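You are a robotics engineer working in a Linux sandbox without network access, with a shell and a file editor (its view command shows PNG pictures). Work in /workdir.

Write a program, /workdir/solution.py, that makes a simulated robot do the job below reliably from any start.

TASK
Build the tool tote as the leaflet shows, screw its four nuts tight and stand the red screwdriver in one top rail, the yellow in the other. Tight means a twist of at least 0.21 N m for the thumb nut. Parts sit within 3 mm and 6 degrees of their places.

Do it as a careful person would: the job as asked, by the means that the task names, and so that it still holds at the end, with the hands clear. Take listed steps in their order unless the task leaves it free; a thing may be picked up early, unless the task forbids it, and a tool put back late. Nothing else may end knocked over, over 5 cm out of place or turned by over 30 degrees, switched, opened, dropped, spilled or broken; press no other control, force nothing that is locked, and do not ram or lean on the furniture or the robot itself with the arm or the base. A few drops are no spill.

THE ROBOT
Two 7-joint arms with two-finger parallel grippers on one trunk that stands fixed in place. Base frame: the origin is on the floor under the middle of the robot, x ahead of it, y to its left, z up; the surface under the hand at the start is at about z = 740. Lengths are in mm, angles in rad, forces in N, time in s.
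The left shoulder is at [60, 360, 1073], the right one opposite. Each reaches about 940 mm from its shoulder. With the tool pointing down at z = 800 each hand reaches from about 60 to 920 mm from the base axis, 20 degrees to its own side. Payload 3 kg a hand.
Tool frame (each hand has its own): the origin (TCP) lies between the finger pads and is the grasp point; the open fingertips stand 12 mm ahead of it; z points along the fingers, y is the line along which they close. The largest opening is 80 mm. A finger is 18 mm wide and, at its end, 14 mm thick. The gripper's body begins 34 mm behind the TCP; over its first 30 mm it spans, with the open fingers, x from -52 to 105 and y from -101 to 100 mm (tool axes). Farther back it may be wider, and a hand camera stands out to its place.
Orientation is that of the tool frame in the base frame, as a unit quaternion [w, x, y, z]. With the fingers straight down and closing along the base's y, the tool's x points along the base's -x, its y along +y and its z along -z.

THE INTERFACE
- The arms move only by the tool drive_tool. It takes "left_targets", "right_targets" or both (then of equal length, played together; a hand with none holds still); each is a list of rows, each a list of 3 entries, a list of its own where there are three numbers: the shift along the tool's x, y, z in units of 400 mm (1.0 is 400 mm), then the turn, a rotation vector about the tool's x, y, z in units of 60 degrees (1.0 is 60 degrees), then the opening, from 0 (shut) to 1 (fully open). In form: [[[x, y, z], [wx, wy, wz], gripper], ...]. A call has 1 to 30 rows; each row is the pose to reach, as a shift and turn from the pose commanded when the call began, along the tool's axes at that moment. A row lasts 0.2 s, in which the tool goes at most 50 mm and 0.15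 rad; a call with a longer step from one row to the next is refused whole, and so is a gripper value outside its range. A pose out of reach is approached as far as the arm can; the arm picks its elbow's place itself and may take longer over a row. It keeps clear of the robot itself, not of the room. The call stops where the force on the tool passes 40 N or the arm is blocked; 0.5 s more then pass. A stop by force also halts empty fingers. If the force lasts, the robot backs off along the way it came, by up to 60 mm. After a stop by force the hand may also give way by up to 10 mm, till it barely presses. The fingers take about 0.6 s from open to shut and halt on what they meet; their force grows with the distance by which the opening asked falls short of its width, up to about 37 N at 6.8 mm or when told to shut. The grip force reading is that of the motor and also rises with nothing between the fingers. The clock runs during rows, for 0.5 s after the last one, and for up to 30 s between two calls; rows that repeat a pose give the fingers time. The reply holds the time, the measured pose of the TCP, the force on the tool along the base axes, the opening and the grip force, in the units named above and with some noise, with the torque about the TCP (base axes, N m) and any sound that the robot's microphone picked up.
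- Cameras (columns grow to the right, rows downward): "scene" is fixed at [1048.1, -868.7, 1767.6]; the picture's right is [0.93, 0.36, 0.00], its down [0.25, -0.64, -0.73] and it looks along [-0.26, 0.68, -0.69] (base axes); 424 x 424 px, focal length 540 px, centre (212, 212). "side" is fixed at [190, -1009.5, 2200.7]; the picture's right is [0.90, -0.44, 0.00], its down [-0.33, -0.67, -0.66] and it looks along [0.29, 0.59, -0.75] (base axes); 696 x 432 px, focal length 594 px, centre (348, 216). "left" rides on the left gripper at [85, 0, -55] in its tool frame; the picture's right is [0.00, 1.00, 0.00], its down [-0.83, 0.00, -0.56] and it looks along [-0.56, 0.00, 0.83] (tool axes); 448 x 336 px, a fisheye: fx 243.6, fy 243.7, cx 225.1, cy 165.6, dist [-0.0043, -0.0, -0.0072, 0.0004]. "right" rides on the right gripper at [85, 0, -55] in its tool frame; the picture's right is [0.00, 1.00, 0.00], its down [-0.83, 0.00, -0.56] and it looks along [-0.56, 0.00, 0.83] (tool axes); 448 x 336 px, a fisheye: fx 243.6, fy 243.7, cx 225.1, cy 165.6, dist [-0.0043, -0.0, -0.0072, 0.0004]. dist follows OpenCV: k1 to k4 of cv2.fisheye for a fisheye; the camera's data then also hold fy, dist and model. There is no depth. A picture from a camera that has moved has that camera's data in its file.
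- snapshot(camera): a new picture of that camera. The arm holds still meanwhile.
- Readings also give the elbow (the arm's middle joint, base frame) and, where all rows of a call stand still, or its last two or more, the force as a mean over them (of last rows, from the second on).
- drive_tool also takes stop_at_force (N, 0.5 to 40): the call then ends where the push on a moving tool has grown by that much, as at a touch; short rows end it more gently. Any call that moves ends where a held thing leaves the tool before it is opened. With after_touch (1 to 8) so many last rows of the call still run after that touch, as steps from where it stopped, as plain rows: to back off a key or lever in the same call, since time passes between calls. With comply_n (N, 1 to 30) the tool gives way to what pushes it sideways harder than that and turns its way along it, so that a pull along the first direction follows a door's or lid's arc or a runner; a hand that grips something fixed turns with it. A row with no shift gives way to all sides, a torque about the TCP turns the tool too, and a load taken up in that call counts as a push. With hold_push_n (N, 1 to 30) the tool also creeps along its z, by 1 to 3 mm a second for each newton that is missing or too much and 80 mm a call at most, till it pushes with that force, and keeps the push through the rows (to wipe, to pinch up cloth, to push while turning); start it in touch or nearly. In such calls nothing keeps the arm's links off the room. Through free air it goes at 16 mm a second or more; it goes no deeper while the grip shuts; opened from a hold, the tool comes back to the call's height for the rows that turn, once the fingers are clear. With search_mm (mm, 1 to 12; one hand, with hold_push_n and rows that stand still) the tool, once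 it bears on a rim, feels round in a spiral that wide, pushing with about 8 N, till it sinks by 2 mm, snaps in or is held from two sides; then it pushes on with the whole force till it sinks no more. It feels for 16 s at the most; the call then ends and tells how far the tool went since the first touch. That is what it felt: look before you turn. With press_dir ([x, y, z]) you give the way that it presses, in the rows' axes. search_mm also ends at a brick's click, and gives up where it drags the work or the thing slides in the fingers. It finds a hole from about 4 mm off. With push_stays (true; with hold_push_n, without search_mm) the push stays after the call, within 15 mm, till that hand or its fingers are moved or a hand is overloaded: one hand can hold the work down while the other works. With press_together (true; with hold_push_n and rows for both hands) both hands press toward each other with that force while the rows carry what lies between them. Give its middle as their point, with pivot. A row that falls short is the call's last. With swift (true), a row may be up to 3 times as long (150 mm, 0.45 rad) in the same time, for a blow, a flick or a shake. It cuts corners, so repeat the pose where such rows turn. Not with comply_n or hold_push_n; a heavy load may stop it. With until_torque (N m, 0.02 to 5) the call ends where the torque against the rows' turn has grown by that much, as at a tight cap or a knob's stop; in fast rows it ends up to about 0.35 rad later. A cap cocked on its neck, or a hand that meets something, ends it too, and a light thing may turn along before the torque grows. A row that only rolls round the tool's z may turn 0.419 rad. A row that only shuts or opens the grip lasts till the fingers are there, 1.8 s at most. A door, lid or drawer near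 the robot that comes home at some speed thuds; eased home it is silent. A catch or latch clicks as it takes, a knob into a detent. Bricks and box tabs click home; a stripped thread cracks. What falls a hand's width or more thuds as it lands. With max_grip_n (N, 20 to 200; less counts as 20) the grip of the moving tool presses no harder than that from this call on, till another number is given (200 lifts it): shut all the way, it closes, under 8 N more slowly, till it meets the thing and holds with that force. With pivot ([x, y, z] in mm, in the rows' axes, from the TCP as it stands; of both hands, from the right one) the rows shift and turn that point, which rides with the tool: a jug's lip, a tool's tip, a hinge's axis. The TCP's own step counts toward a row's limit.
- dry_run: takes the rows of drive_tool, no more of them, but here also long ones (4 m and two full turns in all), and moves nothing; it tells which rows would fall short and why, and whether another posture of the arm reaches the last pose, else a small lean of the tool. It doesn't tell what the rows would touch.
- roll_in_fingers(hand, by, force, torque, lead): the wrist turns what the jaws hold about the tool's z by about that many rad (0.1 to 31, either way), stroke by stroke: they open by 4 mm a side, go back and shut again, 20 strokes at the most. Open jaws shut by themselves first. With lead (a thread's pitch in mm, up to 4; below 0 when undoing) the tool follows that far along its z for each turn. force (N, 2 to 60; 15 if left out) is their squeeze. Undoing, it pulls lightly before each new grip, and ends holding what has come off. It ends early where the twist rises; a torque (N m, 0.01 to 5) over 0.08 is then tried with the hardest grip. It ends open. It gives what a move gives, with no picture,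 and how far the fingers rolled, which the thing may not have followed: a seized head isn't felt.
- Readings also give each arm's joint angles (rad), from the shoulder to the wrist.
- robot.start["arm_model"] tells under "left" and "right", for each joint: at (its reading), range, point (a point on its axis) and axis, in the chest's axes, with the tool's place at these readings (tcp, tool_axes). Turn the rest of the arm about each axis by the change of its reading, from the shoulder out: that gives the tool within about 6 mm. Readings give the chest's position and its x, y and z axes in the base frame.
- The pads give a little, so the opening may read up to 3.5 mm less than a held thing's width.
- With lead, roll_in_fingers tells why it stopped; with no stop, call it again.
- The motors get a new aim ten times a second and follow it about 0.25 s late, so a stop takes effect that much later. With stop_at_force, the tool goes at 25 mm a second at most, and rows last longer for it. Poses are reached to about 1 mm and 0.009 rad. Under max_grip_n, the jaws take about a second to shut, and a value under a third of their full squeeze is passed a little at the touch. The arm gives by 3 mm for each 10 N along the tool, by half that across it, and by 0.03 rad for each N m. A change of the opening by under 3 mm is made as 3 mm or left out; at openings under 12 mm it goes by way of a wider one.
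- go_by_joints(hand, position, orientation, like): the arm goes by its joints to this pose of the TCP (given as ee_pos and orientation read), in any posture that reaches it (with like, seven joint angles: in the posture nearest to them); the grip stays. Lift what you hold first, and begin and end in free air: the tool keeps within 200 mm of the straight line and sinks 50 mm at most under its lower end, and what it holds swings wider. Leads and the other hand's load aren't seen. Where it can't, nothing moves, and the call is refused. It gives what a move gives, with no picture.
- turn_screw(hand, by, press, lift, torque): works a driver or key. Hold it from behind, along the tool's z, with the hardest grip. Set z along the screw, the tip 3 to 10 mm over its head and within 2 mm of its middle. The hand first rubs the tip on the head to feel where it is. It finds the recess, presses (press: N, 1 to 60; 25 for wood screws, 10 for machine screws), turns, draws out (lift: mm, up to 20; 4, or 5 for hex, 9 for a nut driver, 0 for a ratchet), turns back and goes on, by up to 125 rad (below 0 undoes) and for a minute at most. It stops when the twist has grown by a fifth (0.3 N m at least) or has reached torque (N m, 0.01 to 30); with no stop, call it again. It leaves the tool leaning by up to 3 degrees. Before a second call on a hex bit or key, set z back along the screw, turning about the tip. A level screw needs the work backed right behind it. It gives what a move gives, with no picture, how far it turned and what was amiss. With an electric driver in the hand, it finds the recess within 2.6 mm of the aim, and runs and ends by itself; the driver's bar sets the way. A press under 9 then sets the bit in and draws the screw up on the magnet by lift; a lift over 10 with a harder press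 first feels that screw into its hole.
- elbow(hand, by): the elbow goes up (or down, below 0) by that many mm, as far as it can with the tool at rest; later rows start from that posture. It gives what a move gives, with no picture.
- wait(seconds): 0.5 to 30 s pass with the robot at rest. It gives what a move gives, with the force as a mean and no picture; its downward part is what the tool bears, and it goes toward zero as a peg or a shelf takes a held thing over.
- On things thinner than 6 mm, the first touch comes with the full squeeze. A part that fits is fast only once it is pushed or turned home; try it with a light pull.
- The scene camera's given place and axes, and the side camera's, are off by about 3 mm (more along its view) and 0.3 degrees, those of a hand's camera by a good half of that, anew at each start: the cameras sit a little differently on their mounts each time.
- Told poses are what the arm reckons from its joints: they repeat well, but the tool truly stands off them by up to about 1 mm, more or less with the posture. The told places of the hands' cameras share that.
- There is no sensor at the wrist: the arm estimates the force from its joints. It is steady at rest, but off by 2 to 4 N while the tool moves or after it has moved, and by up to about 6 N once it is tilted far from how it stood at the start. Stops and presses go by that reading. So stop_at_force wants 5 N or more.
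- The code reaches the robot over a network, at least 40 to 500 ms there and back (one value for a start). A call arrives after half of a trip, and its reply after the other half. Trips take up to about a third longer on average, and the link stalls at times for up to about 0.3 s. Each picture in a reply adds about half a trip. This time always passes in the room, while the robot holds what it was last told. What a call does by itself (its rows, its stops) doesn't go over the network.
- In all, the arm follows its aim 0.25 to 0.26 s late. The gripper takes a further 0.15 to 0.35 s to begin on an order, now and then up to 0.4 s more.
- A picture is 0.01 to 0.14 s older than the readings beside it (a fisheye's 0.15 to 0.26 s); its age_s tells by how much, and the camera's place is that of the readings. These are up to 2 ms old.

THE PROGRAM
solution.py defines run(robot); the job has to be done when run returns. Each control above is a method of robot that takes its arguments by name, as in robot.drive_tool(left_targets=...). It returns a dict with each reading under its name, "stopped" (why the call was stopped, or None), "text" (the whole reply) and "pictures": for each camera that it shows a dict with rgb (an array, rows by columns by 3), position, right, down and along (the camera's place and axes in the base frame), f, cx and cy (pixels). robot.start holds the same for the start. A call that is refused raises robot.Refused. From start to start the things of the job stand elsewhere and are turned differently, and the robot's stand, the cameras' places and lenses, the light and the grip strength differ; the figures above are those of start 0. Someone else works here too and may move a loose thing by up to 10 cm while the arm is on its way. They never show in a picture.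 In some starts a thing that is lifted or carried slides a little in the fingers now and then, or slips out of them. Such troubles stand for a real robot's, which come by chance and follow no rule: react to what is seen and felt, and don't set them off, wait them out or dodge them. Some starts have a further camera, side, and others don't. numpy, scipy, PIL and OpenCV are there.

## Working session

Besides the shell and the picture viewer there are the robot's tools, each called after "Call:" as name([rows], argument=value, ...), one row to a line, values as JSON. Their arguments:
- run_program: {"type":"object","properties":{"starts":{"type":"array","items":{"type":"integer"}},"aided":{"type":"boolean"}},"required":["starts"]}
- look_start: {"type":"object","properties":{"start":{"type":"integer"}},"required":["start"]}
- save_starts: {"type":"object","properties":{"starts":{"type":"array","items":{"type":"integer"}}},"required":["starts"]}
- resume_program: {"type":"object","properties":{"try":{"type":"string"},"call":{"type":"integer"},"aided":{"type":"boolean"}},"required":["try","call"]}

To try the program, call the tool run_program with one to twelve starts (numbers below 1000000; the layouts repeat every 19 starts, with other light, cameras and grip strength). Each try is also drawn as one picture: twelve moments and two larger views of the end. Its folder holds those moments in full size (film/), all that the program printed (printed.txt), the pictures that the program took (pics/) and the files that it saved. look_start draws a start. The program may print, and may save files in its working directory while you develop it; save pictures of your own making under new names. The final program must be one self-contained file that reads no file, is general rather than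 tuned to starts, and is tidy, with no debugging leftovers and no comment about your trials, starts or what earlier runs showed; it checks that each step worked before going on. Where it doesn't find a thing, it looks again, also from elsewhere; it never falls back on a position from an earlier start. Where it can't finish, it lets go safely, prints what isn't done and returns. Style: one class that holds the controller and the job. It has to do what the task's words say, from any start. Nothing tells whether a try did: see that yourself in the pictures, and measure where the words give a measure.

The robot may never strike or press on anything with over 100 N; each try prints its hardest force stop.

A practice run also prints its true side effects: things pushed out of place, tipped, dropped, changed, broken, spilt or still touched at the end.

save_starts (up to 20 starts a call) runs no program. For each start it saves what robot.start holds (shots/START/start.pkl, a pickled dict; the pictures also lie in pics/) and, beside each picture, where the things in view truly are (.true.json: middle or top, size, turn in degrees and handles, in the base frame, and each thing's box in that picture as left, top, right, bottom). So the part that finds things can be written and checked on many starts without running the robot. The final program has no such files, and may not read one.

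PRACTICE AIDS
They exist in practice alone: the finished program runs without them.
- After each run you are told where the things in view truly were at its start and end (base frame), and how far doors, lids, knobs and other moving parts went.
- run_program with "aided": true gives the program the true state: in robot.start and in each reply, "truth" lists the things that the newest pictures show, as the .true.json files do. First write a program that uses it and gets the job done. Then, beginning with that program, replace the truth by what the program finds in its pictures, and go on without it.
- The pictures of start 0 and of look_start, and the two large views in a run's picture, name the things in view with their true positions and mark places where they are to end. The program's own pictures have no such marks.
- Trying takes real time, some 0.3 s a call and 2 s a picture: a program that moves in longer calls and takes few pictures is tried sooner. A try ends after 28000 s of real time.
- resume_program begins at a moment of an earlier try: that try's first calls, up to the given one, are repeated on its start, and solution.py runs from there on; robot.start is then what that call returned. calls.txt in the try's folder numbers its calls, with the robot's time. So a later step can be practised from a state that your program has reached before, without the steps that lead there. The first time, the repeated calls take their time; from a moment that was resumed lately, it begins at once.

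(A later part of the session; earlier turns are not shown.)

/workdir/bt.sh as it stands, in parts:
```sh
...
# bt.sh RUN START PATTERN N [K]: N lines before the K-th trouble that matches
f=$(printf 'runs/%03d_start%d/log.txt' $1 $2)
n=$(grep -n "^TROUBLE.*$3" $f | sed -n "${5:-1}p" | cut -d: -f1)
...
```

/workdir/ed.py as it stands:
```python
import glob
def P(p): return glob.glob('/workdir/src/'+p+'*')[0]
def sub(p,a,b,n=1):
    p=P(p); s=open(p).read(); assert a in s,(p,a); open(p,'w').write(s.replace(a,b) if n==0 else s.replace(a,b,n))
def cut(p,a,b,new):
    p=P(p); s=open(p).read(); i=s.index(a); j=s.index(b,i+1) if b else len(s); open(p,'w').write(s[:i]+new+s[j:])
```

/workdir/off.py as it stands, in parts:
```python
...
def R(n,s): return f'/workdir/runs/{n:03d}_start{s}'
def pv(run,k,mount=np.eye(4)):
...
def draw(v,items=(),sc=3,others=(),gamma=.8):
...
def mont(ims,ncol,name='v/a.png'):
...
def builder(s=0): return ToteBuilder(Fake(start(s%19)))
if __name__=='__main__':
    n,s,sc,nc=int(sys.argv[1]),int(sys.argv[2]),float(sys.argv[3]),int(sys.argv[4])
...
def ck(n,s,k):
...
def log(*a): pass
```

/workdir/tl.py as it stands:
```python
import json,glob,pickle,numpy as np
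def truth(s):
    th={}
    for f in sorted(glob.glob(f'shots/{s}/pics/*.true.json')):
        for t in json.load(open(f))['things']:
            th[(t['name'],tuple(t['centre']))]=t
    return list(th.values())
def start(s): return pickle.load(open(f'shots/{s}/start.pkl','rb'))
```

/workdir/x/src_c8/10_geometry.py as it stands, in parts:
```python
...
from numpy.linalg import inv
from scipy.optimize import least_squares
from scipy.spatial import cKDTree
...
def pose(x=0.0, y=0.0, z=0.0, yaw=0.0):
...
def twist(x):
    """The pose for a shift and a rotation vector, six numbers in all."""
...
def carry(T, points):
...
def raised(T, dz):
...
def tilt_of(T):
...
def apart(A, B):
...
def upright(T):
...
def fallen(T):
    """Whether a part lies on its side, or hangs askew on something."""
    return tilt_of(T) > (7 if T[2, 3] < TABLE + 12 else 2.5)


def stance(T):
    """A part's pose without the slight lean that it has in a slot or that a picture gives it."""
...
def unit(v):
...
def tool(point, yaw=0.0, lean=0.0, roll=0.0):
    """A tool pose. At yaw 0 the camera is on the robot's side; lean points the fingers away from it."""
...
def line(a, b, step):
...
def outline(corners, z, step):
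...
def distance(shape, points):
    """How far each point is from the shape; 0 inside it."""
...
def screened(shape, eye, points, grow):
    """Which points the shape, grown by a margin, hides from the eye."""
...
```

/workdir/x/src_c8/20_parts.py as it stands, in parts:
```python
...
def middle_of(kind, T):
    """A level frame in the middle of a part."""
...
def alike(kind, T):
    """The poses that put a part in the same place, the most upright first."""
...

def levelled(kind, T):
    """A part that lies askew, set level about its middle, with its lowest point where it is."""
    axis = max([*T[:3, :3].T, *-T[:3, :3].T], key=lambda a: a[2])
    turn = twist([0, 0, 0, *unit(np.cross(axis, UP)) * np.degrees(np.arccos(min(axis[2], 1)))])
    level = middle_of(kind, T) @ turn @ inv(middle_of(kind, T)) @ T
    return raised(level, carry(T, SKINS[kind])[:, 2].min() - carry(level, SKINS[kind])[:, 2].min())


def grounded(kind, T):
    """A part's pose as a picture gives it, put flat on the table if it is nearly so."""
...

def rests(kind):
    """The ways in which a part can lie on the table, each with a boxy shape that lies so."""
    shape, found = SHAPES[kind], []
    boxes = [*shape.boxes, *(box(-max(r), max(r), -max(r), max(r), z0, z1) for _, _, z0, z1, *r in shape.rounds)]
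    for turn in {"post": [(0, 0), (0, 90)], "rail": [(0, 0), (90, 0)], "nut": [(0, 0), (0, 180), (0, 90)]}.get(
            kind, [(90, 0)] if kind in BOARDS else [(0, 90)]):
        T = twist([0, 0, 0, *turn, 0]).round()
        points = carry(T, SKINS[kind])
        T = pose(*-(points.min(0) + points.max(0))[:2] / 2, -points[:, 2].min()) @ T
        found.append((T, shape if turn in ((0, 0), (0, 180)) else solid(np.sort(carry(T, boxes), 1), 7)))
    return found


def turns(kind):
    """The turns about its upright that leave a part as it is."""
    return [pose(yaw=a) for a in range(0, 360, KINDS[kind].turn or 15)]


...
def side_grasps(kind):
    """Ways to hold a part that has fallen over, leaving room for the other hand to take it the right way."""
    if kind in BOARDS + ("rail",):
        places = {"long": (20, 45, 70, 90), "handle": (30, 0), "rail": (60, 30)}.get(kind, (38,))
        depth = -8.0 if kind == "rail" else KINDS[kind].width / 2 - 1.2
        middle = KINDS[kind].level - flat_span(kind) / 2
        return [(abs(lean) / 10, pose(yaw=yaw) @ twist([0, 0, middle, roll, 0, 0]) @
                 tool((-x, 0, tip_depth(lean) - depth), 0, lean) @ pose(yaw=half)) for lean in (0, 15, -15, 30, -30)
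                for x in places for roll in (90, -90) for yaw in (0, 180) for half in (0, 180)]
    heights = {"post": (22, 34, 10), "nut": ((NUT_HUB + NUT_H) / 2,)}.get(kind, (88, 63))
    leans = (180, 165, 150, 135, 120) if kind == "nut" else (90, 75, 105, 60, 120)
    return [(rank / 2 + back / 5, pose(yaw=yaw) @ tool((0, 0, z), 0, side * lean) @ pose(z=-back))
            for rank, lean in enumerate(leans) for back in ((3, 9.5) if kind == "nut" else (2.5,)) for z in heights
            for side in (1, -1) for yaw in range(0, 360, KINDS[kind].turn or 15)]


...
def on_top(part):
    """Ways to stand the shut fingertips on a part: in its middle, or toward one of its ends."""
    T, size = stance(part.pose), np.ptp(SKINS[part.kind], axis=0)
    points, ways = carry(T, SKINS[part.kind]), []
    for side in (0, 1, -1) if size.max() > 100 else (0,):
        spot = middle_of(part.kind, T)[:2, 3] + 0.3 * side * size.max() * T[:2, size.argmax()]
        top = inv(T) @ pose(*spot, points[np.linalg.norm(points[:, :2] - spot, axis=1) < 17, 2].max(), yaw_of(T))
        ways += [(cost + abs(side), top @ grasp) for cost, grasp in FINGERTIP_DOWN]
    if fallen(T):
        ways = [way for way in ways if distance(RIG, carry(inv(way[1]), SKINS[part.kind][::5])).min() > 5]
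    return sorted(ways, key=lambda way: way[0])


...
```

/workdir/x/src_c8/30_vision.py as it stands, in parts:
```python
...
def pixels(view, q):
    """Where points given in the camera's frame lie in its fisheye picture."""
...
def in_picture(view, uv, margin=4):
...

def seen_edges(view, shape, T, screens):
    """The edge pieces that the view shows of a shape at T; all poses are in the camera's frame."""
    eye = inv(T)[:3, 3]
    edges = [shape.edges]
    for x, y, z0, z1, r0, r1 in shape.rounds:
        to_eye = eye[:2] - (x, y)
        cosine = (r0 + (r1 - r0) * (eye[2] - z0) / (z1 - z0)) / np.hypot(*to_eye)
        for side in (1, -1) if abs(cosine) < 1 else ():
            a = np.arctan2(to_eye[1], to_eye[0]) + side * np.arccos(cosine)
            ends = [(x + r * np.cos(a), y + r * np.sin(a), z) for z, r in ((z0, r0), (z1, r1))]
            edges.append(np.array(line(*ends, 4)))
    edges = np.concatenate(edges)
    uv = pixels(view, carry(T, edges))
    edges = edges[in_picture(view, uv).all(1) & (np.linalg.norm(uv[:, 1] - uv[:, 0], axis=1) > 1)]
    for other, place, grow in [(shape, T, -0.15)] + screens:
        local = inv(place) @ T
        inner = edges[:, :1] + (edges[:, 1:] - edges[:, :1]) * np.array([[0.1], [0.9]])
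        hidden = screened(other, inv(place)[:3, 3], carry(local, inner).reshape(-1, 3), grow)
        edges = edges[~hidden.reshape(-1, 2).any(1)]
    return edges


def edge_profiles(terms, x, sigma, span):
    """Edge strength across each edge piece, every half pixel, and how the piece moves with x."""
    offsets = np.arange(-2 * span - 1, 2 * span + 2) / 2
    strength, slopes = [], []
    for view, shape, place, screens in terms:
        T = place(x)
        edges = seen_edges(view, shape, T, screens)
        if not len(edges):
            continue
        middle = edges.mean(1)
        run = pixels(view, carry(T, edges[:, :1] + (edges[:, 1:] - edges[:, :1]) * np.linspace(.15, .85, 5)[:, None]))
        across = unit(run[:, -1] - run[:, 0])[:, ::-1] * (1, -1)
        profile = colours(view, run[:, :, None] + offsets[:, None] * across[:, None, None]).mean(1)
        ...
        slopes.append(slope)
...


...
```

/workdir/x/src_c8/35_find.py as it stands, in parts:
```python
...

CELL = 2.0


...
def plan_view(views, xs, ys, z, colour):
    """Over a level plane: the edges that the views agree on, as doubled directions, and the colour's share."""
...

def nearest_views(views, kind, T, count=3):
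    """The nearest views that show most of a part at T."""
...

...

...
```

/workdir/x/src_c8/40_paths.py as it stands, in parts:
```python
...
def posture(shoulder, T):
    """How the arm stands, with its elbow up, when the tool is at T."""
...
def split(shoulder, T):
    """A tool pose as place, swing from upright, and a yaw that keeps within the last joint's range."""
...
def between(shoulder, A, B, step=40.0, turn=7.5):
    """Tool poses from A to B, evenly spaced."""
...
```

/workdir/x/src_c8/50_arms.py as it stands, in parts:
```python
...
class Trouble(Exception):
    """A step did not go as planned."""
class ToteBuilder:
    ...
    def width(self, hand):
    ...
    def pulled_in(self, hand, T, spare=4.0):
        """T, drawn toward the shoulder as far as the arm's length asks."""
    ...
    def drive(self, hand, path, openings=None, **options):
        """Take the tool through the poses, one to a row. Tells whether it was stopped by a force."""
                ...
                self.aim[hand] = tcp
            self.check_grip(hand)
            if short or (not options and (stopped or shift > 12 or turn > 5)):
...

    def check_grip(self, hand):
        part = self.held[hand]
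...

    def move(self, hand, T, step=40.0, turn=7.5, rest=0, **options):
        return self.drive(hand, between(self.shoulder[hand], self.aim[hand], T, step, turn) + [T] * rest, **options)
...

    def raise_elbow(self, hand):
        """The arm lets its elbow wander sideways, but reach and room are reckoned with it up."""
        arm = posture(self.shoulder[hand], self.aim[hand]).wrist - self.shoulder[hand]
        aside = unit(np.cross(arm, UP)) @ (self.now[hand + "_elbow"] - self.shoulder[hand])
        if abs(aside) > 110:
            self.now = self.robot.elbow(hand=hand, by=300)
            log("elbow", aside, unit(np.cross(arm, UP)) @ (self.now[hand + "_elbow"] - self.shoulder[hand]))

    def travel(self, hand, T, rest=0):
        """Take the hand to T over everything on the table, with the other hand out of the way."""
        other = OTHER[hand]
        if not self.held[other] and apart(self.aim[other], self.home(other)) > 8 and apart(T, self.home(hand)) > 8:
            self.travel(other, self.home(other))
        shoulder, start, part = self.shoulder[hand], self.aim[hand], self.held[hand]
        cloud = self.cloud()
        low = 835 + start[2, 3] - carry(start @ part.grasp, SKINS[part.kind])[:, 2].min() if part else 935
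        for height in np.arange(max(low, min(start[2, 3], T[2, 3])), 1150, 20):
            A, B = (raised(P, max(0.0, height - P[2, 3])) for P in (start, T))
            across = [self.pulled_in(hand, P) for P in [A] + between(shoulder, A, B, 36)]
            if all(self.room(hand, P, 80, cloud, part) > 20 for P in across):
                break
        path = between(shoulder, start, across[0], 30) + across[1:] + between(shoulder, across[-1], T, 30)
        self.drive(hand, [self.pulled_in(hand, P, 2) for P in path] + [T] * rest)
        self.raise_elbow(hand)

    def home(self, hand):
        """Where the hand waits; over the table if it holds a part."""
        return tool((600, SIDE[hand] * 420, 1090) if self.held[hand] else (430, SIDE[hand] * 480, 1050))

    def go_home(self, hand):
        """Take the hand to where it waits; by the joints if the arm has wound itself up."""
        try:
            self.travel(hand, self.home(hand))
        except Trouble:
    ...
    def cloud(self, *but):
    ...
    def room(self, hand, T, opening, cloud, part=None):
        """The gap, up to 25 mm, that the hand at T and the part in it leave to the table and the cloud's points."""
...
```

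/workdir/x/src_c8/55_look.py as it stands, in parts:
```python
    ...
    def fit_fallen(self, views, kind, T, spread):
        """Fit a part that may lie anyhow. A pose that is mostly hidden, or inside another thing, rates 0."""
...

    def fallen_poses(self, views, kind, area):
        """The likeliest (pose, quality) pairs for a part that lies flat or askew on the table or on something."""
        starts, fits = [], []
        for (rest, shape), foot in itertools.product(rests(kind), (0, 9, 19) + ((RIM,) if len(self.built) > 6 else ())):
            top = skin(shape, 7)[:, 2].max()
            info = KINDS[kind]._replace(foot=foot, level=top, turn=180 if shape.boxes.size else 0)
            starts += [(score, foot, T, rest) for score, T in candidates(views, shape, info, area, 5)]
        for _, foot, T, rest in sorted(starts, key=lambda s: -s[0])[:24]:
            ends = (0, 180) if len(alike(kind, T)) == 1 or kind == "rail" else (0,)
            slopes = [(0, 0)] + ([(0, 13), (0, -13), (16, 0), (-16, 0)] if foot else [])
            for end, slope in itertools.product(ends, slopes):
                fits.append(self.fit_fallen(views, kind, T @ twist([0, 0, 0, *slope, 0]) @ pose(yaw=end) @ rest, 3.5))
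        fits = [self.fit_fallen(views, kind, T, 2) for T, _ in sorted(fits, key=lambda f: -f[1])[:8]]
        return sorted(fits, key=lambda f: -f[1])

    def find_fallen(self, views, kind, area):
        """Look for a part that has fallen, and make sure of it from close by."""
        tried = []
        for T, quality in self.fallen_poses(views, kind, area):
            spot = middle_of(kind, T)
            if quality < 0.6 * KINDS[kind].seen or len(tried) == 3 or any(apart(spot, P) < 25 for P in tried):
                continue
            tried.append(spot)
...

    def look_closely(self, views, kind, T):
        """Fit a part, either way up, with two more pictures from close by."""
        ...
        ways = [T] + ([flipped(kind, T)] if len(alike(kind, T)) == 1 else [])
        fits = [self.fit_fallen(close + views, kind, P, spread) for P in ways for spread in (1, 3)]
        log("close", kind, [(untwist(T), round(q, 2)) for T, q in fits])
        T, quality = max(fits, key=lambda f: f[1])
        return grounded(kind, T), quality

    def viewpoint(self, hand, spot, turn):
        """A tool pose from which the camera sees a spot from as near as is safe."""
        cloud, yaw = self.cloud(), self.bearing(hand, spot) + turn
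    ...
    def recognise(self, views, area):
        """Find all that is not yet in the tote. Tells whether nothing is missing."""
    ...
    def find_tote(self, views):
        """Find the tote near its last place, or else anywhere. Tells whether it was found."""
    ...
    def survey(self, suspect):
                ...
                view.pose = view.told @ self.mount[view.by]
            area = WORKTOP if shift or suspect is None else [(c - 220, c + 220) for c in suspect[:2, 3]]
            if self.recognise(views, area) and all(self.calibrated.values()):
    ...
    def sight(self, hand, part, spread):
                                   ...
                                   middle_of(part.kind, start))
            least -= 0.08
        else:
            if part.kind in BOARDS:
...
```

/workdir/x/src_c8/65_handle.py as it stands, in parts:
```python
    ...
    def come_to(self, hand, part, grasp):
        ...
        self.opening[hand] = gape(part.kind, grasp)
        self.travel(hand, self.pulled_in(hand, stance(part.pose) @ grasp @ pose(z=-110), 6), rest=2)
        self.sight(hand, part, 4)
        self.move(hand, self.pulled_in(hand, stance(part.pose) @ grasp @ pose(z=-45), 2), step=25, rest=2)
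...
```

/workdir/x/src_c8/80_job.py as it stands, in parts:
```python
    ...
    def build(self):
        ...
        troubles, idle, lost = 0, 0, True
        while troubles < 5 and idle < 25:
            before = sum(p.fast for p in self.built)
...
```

View /workdir/v/a.png

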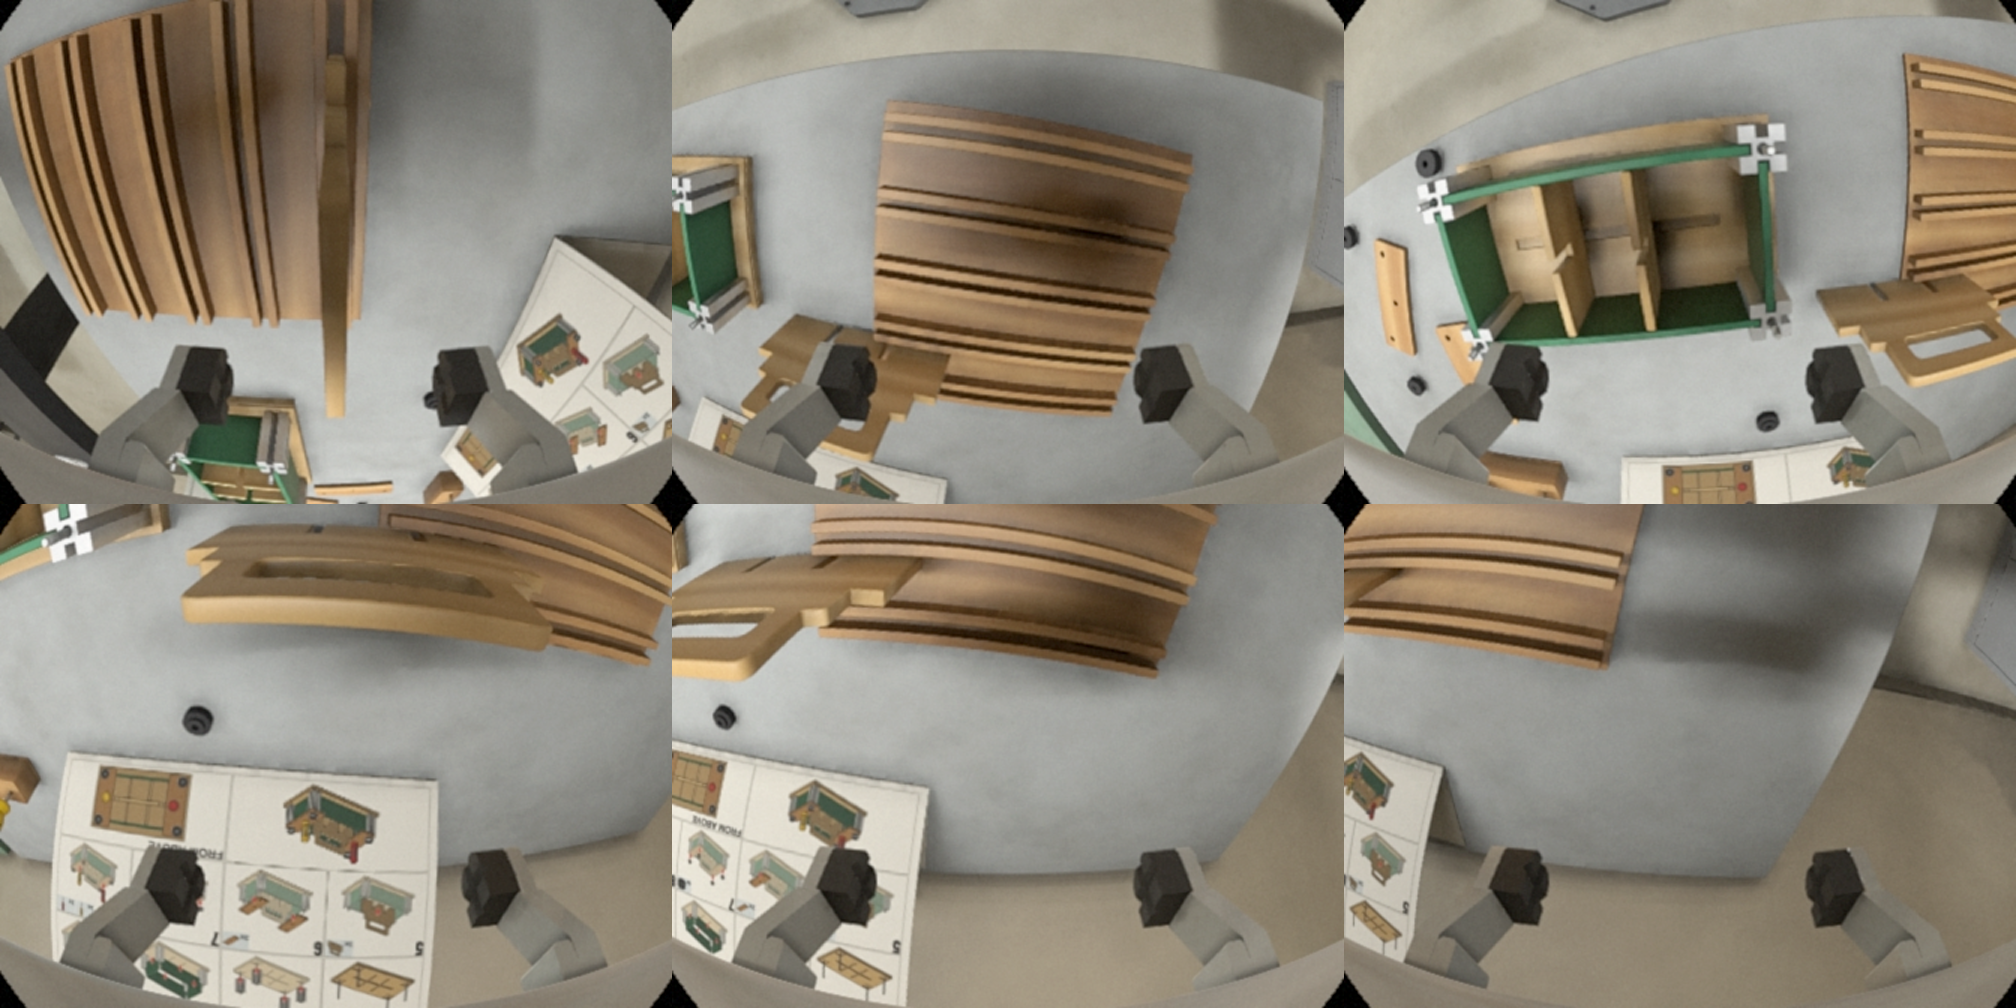

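```bash
cd /workdir; cat > t.py <<'E'
from ed import *
cut('20','def rests(kind):','def turns(kind):','''def attitudes(kind):
    """The ways in which a part can come to lie or lean, yaw apart: centred, with its lowest point at height 0."""
    most = 181 if len(alike(kind, pose())) == 1 else 91
    if kind in BOARDS + ("rail",):
        angles = [*itertools.product(range(0, most, 10), (0, 10, -10, 20, -20)),
                  *itertools.product([90 * (kind != "rail")], range(30, 91, 10))]
    else:
        angles = [(0, slope) for slope in range(0, most, 30 if kind == "nut" else 10)]
    for roll, slope in angles:
        T = twist([0, 0, 0, 0, slope, 0]) @ twist([0, 0, 0, roll, 0, 0])
        points = carry(T, SKINS[kind])
        yield pose(*-(points.min(0) + points.max(0))[:2] / 2, -points[:, 2].min()) @ T


''')
sub('35','def nearest_views(','''def edge_volume(views, xs, ys, layers, colour, known):
    """Plan views at many heights, on every second cell, blank at the known points.

    The channels are the edges in eight directions, the colour's share, and that share negated.
    """
    volume = np.zeros((10, layers, len(xs[::2]), len(ys[::2])), np.int8)
    angles = np.arange(8) * np.pi / 4
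    for k in range(layers):
        field = plan_view(views, xs, ys, TABLE + k * LAYER, colour)
        edges = cv2.dilate((field[..., :2] @ [np.cos(angles), np.sin(angles)]).astype(np.float32), None)
        taken = np.zeros(field.shape[:2], np.uint8)
        cells = np.rint((known[np.abs(known[:, 2] - TABLE - k * LAYER) < LAYER, :2] - (xs[0], ys[0])) / CELL).astype(int)
        taken[tuple(cells[((cells >= 0) & (cells < taken.shape)).all(1)].T)] = 1
        layer = np.dstack([edges, field[..., 2], -field[..., 2]]) * (cv2.dilate(taken, np.ones((5, 5))) == 0)[..., None]
        volume[:, k] = np.moveaxis(120 * layer[::2, ::2], -1, 0)
    return volume


def probes(kind, T):
    """What a part at T shows from above: pieces of its edges, and points inside and outside of its outline."""
    shape, points = SHAPES[kind], carry(T, SKINS[kind])
    middle = points.mean(0)
    eye = inv(pose(*middle + 400 * UP) @ tool((0, 0, 0))) @ T
    edges = carry(T, unhidden(shape, eye, []))
    run = edges[:, 1] - edges[:, 0]
    edges = edges[np.linalg.norm(run[:, :2], axis=1) > np.abs(run[:, 2]) / 2]
    edges = edges[np.linspace(0, len(edges) - 1, 40).astype(int)]
    inside = middle + 0.8 * (points[np.linspace(0, len(points) - 1, 10).astype(int)] - middle)
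    outside = edges[:, 0] + 10 * unit(edges[:, 0] - middle)
    outside = outside[np.argsort(-distance(shape, carry(inv(T), outside)))[:20:2]]
    return edges, inside, outside


def search(views, kind, area, feet, known, count):
    """The likeliest poses for a part that may lie anyhow, with its lowest point at one of these heights."""
    radius = np.linalg.norm(np.ptp(SKINS[kind], axis=0)) / 2
    half = int((radius + 12) / CELL / 2) + 1
    xs, ys = (np.arange(lo - 2 * half * CELL, hi + 2 * half * CELL, CELL) for lo, hi in area)
    layers = int(min(max(feet) + 2 * radius, 160) / LAYER) + 2
    volume = edge_volume(views, xs, ys, layers, KINDS[kind].colour, known)
    windows = np.lib.stride_tricks.sliding_window_view(volume, np.array(volume.shape[2:]) - 2 * half, (2, 3))
    found = []
    for T in attitudes(kind):
        edges, inside, outside = probes(kind, T)
        for yaw in np.arange(0, 360, 500 / radius):
            turned_edges = carry(pose(yaw=yaw), edges)
            run = turned_edges[:, 1] - turned_edges[:, 0]
            channel = np.r_[np.rint(np.arctan2(run[:, 0], -run[:, 1]) * 8 / np.pi).astype(int) % 8, [8] * 10, [9] * 10]
            points = np.r_[turned_edges.mean(1), carry(pose(yaw=yaw), np.r_[inside, outside])]
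            i, j = np.rint(points[:, :2] / CELL / 2 + half).astype(int).T
            for foot in feet:
                k = np.rint((points[:, 2] + foot) / LAYER).astype(int).clip(0)
                if k.max() < layers:
                    score = windows[channel, k, i, j].sum(0, dtype=np.int16)
                    a, b = np.unravel_index(score.argmax(), score.shape)
                    found.append((score[a, b], pose(xs[2 * (a + half)], ys[2 * (b + half)], TABLE + foot, yaw) @ T))
    best = []
    for _, T in sorted(found, key=lambda f: -f[0])[:3000]:
        near = [P for P in best if apart(middle_of(kind, P), middle_of(kind, T)) < 25]
        if len(near) < 6 and len(best) < count and all(mismatch(kind, P, T) > 7 for P in near):
            best.append(T)
    return best


def nearest_views(''')
sub('35','CELL = 2.0\n','CELL, LAYER = 2.0, 7.0\n')
sub('20','def levelled(','''def mismatch(kind, A, B):
    """How far the surface of a part at A lies from where it would be at B."""
    return distance(SHAPES[kind], carry(inv(B) @ A, SKINS[kind][::5])).max()


def levelled(''')
cut('30','def seen_edges(','def edge_profiles','''def unhidden(shape, T, screens):
    """The edge pieces of a shape at T that nothing hides; all poses are in the camera's frame."""
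    eye = inv(T)[:3, 3]
    edges = [shape.edges]
    for x, y, z0, z1, r0, r1 in shape.rounds:
        to_eye = eye[:2] - (x, y)
        cosine = (r0 + (r1 - r0) * (eye[2] - z0) / (z1 - z0)) / (np.hypot(*to_eye) + 1e-6)
        for side in (1, -1) if abs(cosine) < 1 else ():
            a = np.arctan2(to_eye[1], to_eye[0]) + side * np.arccos(cosine)
            ends = [(x + r * np.cos(a), y + r * np.sin(a), z) for z, r in ((z0, r0), (z1, r1))]
            edges.append(np.array(line(*ends, 4)))
    edges = np.concatenate(edges)
    for other, place, grow in [(shape, T, -0.15)] + screens:
        local = inv(place) @ T
        inner = edges[:, :1] + (edges[:, 1:] - edges[:, :1]) * np.array([[0.1], [0.9]])
        hidden = screened(other, inv(place)[:3, 3], carry(local, inner).reshape(-1, 3), grow)
        edges = edges[~hidden.reshape(-1, 2).any(1)]
    return edges


def seen_edges(view, shape, T, screens):
    """The edge pieces that the view shows of a shape at T."""
    edges = unhidden(shape, T, screens)
    uv = pixels(view, carry(T, edges))
    return edges[in_picture(view, uv).all(1) & (np.linalg.norm(uv[:, 1] - uv[:, 0], axis=1) > 1)]


''')
cut('55','    def fallen_poses(','    def look_closely','''    def fallen_poses(self, views, kind, area):
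        """The likeliest (pose, quality) pairs for a part that lies flat or askew on the table or on something."""
        feet = (0, 7, 20) + ((RIM,) if len(self.built) > 2 else ())
        fits = [self.fit_fallen(views, kind, T, 3.5) for T in search(views, kind, area, feet, self.cloud(), 40)]
        fits = [self.fit_fallen(views, kind, T, 2) for T, _ in sorted(fits, key=lambda f: -f[1])[:10]]
        return sorted(fits, key=lambda f: -f[1])

    def find_fallen(self, views, kind, area):
        """Look for a part that has fallen, and make sure of it from close by."""
        least, tried, fits = LEAST_FALLEN * KINDS[kind].seen, [], []
        for T, quality in self.fallen_poses(views, kind, area):
            spot = middle_of(kind, T)
            if quality > 0.8 * least and len(tried) < 3 and all(apart(spot, P) > 25 for P in tried):
                tried.append(spot)
                fits.append(self.look_closely(views, kind, T))
                if fits[-1][1] > KINDS[kind].seen:
                    break
        T, quality = max(fits, key=lambda f: f[1], default=(None, 0))
        if quality > least:
            self.loose.append(SimpleNamespace(kind=kind, pose=alike(kind, T)[0]))

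''')
sub('50','BENDS =','LEAST_FALLEN = 0.75                                         # the share of its usual edges that a fallen part has to show\nBENDS =')
sub('55','            least -= 0.08\n        else','            least *= LEAST_FALLEN - 0.1\n        else')
E
python t.py; cat > fall.py <<'E'
# fall.py RUN START K : offline search for the part lost at the K-th slip
from off import *
import re
def views_after(run,s,k=1,pat='slipped|dropped'):
    L=open(R(run,s)+'/log.txt').read().split('\n'); idx=[i for i,l in enumerate(L) if l.startswith('TROUBLE') and re.search(pat,l)][k-1]
    c=[int(l.split()[1][2:]) for l in L[:idx] if l.startswith('== ck')][-1]
    pics=[]
    for l in L[idx:]:
        if l.startswith(('find','seated')): break
        m=re.match(r'  #\d+ pic (\d+) (\w+)',l)
        if m: pics.append((int(m.group(1)),m.group(2)))
    sus=[l for l in L[:idx] if ' p=[' in l][-1]; sus=np.array(eval(re.search(r' p=(\[.*?\])',sus).group(1)))
    kind=[k for k in KINDS if KINDS[k].name in L[idx]][0]
    b=ck(run,s,c); b.held={h:None for h in HANDS}; b.floor=upright(b.floor)
    vs=[pv(R(run,s),k,b.mount[h]) for k,h in pics]
    for v,(k,h) in zip(vs,pics): v.by=h
    return b,vs,kind,sus
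def case(run,s,k=1):
    b,vs,kind,sus=views_after(run,s,k); b.find_tote(vs); area=[(c-220,c+220) for c in sus[:2]]
    b.look_closely=lambda v,k,T:(T,1); out=[]
    def ff(v,kind,area):
        t=time.time(); f=b.fallen_poses(v,kind,area); out.append((kind,f)); print(run,s,k,kind,'%.0fs'%(time.time()-t),[(middle_of(kind,T)[:3,3].round().astype(int).tolist(),round(tilt_of(alike(kind,T)[0])),round(float(q),2)) for T,q in f[:1]+[x for x in f if apart(middle_of(kind,x[0]),middle_of(kind,f[0][0]))>25][:2]],flush=True)
    b.find_fallen=ff; b.recognise(vs,area)
    if not out: print(run,s,k,kind,'nothing missing'); return None
    kind,f=out[0]; v=nearest_views(vs,kind,f[0][0],1) or vs
    return draw(v[0],[(SHAPES[kind],f[0][0])],1.2)
if __name__=='__main__':
    ims=[i for i in (case(*map(int,a.split(','))) for a in sys.argv[1:]) if i is not None]
    mont(ims,3,'v/f%s.png'%sys.argv[1].replace(',','_'))
E
export OMP_NUM_THREADS=1; (python fall.py 22,58,2 22,39,1 22,60,2 & python fall.py 21,47,1 21,52,1 22,58,1; wait) 2>&1 | tail -20
```

```text
21 47 1 long 16s [([708, 183, 741], 90, 0.91), ([766, 414, 794], 6, 0.55), ([689, 410, 803], 21, 0.52)]
22 58 2 handle 18s [([781, 201, 820], 4, 0.62), ([697, 373, 818], 28, 0.42), ([712, 361, 827], 3, 0.29)]
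21 52 1 long nothing missing
22 58 1 floor nothing missing
22 39 1 post 9s [([639, -282, 755], 90, 0.58), ([640, -42, 775], 68, 0.4), ([642, -45, 770], 79, 0.39)]
22 60 2 post 11s [([910, -63, 757], 90, 0.67), ([974, 0, 755], 83, 0.53), ([975, 2, 754], 88, 0.52)]
```

```bash
cd /workdir; awk '/TROUBLE a long board slipped/{p=1} p' runs/021_start52/log.txt | grep -E "^(close|board|TROUBLE|== )" | head -6 | cut -c1-200; awk '/TROUBLE a thumb nut slipped/{p=1} p' runs/022_start58/log.txt | grep -E "^(close|find nut|TROUBLE|== |sight nut)" | head -9 | cut -c1-250; cat > t.py <<'E'
from fall import *
for k in (13,14,15,21):
    b=ck(22,58,k); print(k,[(p.pose[:3,3].round().astype(int).tolist(),round(tilt_of(p.pose))) for p in b.loose if p.kind=='nut'])
b,vs,kind,sus=views_after(21,52,1); b.find_tote(vs); b.find_fallen=lambda *a:0; b.look_closely=lambda v,k,T:(T,1); b.recognise(vs,WORKTOP); print([(p.kind,p.pose[:3,3].round()) for p in b.loose if p.kind in BOARDS],[p.kind for p in b.built])
E
python t.py
```

```text
TROUBLE a long board slipped out of the fingers build>step>put_in>bring_over>travel>drive>check_grip
boards short []
boards long [0.82, 0.71]
boards divider [0.66, 0.71]
boards handle [0.51]
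close nut [(array([ 617.08, -567.3 ,  740.29,    2.4 ,   -0.06,   -0.  ]), 0.85), (array([ 617.03, -567.14,  740.28,    3.31,    0.22,   -0.01]), 0.84), (array([ 617.02, -568.16,  761.41,   -0.02,  17
TROUBLE a thumb nut slipped out of the fingers build>step>bring_floor>clear_way>put_aside>set_down>travel>drive>check_grip
find nut [0.88, 0.89, 0.8, 0.39]
close nut [(array([919.88,  44.26, 737.4 ,   0.39,   0.04,   0.  ]), 0.61), (array([921.88,  43.95, 735.84,   0.23,  -0.47,   0.01]), 0.67), (array([921.44,  43.91, 757.27,  -0.  , 179.09,   0.31]), 0.65), (array([921.65,  43.84, 757.11,  -0.02, 178.
== ck14 call 296 t=560.1 built 4 cpu 80
== ck15 call 322 t=599.6 built 5 cpu 84
== ck16 call 349 t=641.4 built 6 cpu 85
== ck17 call 380 t=686.2 built 7 cpu 87
== ck18 call 392 t=710.7 built 7 cpu 88
== ck19 call 419 t=748.6 built 8 cpu 90
13 [([536, -210, 740], 0), ([876, -71, 740], 0), ([564, -385, 740], 0), ([781, -397, 740], 0)]
14 [([564, -385, 740], 0), ([536, -210, 740], 0), ([781, -397, 740], 0), ([918, 44, 740], 0)]
15 [([564, -385, 740], 0), ([536, -210, 740], 0), ([781, -397, 740], 0), ([918, 44, 740], 0)]
21 [([564, -385, 740], 0), ([536, -210, 740], 0), ([781, -397, 740], 0), ([918, 44, 740], 0)]
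[('long', array([751., 373., 746.])), ('long', array([798., 287., 746.])), ('divider', array([688., 380., 746.])), ('divider', array([661., 239., 746.])), ('handle', array([860., 275., 746.]))] ['floor', 'post', 'post', 'post', 'post', 'short', 'short']
```

```bash
cd /workdir; cat > t.py <<'E'
from ed import *
cut('50','    def travel(','    def home(','''    def travel(self, hand, T, rest=0):
        """Take the hand to T over what is on the table, with the other hand out of the way. A part is carried low."""
        other = OTHER[hand]
        if not self.held[other] and apart(self.aim[other], self.home(other)) > 8 and apart(T, self.home(hand)) > 8:
            self.travel(other, self.home(other))
        shoulder, start, part, cloud = self.shoulder[hand], self.aim[hand], self.held[hand], self.cloud()

        def at(P, height):
            return self.pulled_in(hand, raised(P, height - P[2, 3]))

        def clear(P):
            bottom = carry(P @ part.grasp, SKINS[part.kind])[:, 2].min() if part else P[2, 3]
            low = max(min(start[2, 3], T[2, 3]), P[2, 3] + TABLE + (30 if part else 195) - bottom)
            return next((z for z in np.arange(low, 1150, 12) if self.room(hand, at(P, z), 80, cloud, part) > 20), 1150)

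        across = [start] + between(shoulder, start, T, 30)
        heights = maximum_filter1d([float(clear(P)) for P in across], 3)
        heights = np.maximum(heights, [P[2, 3] * (not part) for P in across])
        heights = np.minimum(np.maximum.accumulate(heights), np.maximum.accumulate(heights[::-1])[::-1])
        stops = [start] + [at(P, z) for P, z in zip(across, heights)] + [T]
        path = [P for A, B in zip(stops, stops[1:]) if not np.allclose(A, B) for P in between(shoulder, A, B, 40, 8)]
        self.drive(hand, [self.pulled_in(hand, P, 2) for P in path] + [T] * max(rest, not path))
        self.raise_elbow(hand)

''')
sub('10','from scipy.optimize','from scipy.ndimage import maximum_filter1d\nfrom scipy.optimize')
cut('50','    def raise_elbow(','    def travel(','''    def raise_elbow(self, hand):
        """The arm lets its elbow wander sideways, but reach and room are reckoned with it up."""
        arm = unit(posture(self.shoulder[hand], self.aim[hand]).wrist - self.shoulder[hand])
        elbow = self.now[hand + "_elbow"] - self.shoulder[hand]
        aside = abs(unit(np.cross(arm, UP)) @ elbow)
        if aside > max(50, 0.4 * np.linalg.norm(np.cross(arm, elbow))):
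            self.now = self.robot.elbow(hand=hand, by=300)
            log("elbow", aside, unit(np.cross(arm, UP)) @ (self.now[hand + "_elbow"] - self.shoulder[hand]))

''')
cut('50','    def check_grip(','    def move(','''    def check_grips(self):
        for hand, part in self.held.items():
            if part and (f"({hand} hand): the held thing left" in self.now["text"] or self.width(hand) < 0.875 * part.span - 4.5):
                self.held[hand], self.aim[hand], self.busy = None, self.tcp(hand), hand
                raise Trouble(f"a {KINDS[part.kind].name} slipped out of the fingers")

''')
sub('50','self.check_grip(hand)','self.check_grips()',0)
sub('65','''        self.travel(hand, self.pulled_in(hand, stance(part.pose) @ grasp @ pose(z=-110), 6), rest=2)
''','''        first = stance(part.pose) @ grasp @ pose(z=-110)
        if part.kind == "handle" and not fallen(part.pose):     # seen edge-on, it is too like the ribs of the rack
            first = min((first @ pose(y=y) for y in (35, -35)), key=lambda T: apart(T, pose(*self.shoulder[hand])))
        self.travel(hand, self.pulled_in(hand, first, 6), rest=2)
''')
cut('55','        least, tried, fits =','            spot = middle_of(kind, T)\n            if q','''        least, tried, fits = KINDS[kind].seen * (LEAST_FALLEN if area is WORKTOP else 1), [], []
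        for T, quality in self.fallen_poses(views, kind, np.minimum(area, [[LEAFLET_FOOT + 15], [np.inf]])):
''')
sub('55','if quality > 0.8 * least and','if quality > 0.6 * KINDS[kind].seen and')
cut('55','        fits = [self.fit_fallen(close + views','    def viewpoint','''        fits = [self.fit_fallen(close + views, kind, P, spread) for P in ways for spread in (1, 3)]
        fits = [self.fit_fallen(close + views, kind, grounded(kind, T), 0.3) for T, _ in fits]
        log("close", kind, [(middle_of(kind, T)[:3, 3].round(), round(tilt_of(T)), round(float(q), 2)) for T, q in fits])
        T, quality = max(fits, key=lambda f: f[1])
        return grounded(kind, T), quality

''')
sub('55','[(c - 220, c + 220) for c in suspect[:2, 3]]','np.clip(suspect[:2, 3:] + (-220, 220), *np.hsplit(np.array(WORKTOP), 2))')
sub('20','if size.max() > 100 else (0,):','if size.max() > 100 or fallen(T) and size.max() > 60 else (0,):')
sub('20','else (90, 75, 105, 60, 120)','else (90, 75, 105, 60, 120, 45, 135)')
sub('20','else (2.5,)) for z','else (2.5, 8)) for z')
sub('80','troubles < 5','troubles < 8')
sub('10','(7 if T[2, 3] < TABLE + 12 else 2.5)','(5.5 if T[2, 3] < TABLE + 12 else 2.5)')
E
python t.py; grep -B9 "^close nut" runs/022_start58/log.txt | grep pic | head -2;  grep -B9 "^close nut" runs/021_start45/log.txt | grep pic | head; grep -c "^close nut" runs/022*/log.txt; grep -h -B2 "a top rail is not where" runs/022_start{47,54,62}/log.txt | grep "sight"
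```

```text
  #293 pic 84 left
  #296 pic 85 left
  #503 pic 155 right
  #506 pic 156 right
  #616 pic 184 right
  #619 pic 185 right
runs/022_start39/log.txt:0
runs/022_start42/log.txt:0
runs/022_start43/log.txt:0
runs/022_start47/log.txt:1
runs/022_start54/log.txt:0
runs/022_start58/log.txt:1
runs/022_start59/log.txt:0
runs/022_start60/log.txt:0
runs/022_start61/log.txt:0
runs/022_start62/log.txt:0
sight rail [ 0.09  1.67 -0.01 -0.    0.02  0.41] 0.1 [0.43 0.38 0.28 0.1  0.1  0.37]
TROUBLE a top rail is not where it was build>step>bring_floor>clear_way>put_aside>pick>take_hold>come_to>sight
sight rail [ 0.88 -0.16  0.05 -0.   -0.02 -0.36] 0.19 [0.29 0.32 0.28 0.1  0.1  0.32]
TROUBLE a top rail is not where it was build>step>bring_floor>clear_way>put_aside>pick>take_hold>come_to>sight
sight rail [ 0.59  0.7  -0.01  0.02 -0.01 -0.29] 0.19 [0.25 0.28 0.26 0.1  0.1  0.27]
TROUBLE a top rail is not where it was build>step>bring_floor>clear_way>make_room><genexpr>>slide>come_to>sight
```

```bash
cd /workdir; cat > t.py <<'E'
from fall import *
import off
off.log=lambda *a: print(*a) if a[0]=='close' else 0
def t(run,s,k,kind,T,pics,hand):
    b,vs,_,sus=views_after(run,s,k); b.find_tote(vs)
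    it=iter([pv(R(run,s),p,b.mount[hand]) for p in pics]); b.look_from=lambda h,T:next(it)
    b.loose=[p for p in b.loose if apart(p.pose,T)>45 and p.kind!=kind]
    b.look_closely(vs,kind,T)
t(22,58,1,'nut',pose(918,44,740),(84,85),'left')
L=open(R(21,45)+'/log.txt').read().split('\n'); print([l[:60] for l in L if l.startswith('close nut')])
t(21,45,1,'nut',pose(617,-567,740),(155,156),'right')
t(22,39,1,'post',twist([600,51,754,-64,65,66]),(218,219),'left')
E
python t.py 2>&1 | sed 's/array//g;s/  */ /g'; python off.py 22 58 2 2 84 85; python - <<'E'
import cv2
a=cv2.imread('/workdir/v/a.png'); cv2.imwrite('/workdir/v/a.png',np:=a[100:500,200:1700])
E
```

```text
close nut [(([919., 44., 747.]), 0, 0.5), (([921., 44., 747.]), 1, 0.43), (([922., 44., 749.]), 180, 0.63), (([922., 44., 749.]), 180, 0.63)]
['close nut [(([ 561.16, -482.93, 740.25, 1.57, -0.', 'close nut [(([748.95, -83.5 , 740.12, -0.2 , -0.87, ']
close nut [(([ 617., -567., 748.]), 0, 0.08), (([ 616., -567., 748.]), 0, 0.08), (([ 617., -567., 748.]), 180, 0.08), (([ 617., -567., 748.]), 180, 0.08)]
close post [(([603., 88., 758.]), 87, 0.25), (([603., 88., 759.]), 86, 0.23)]
```

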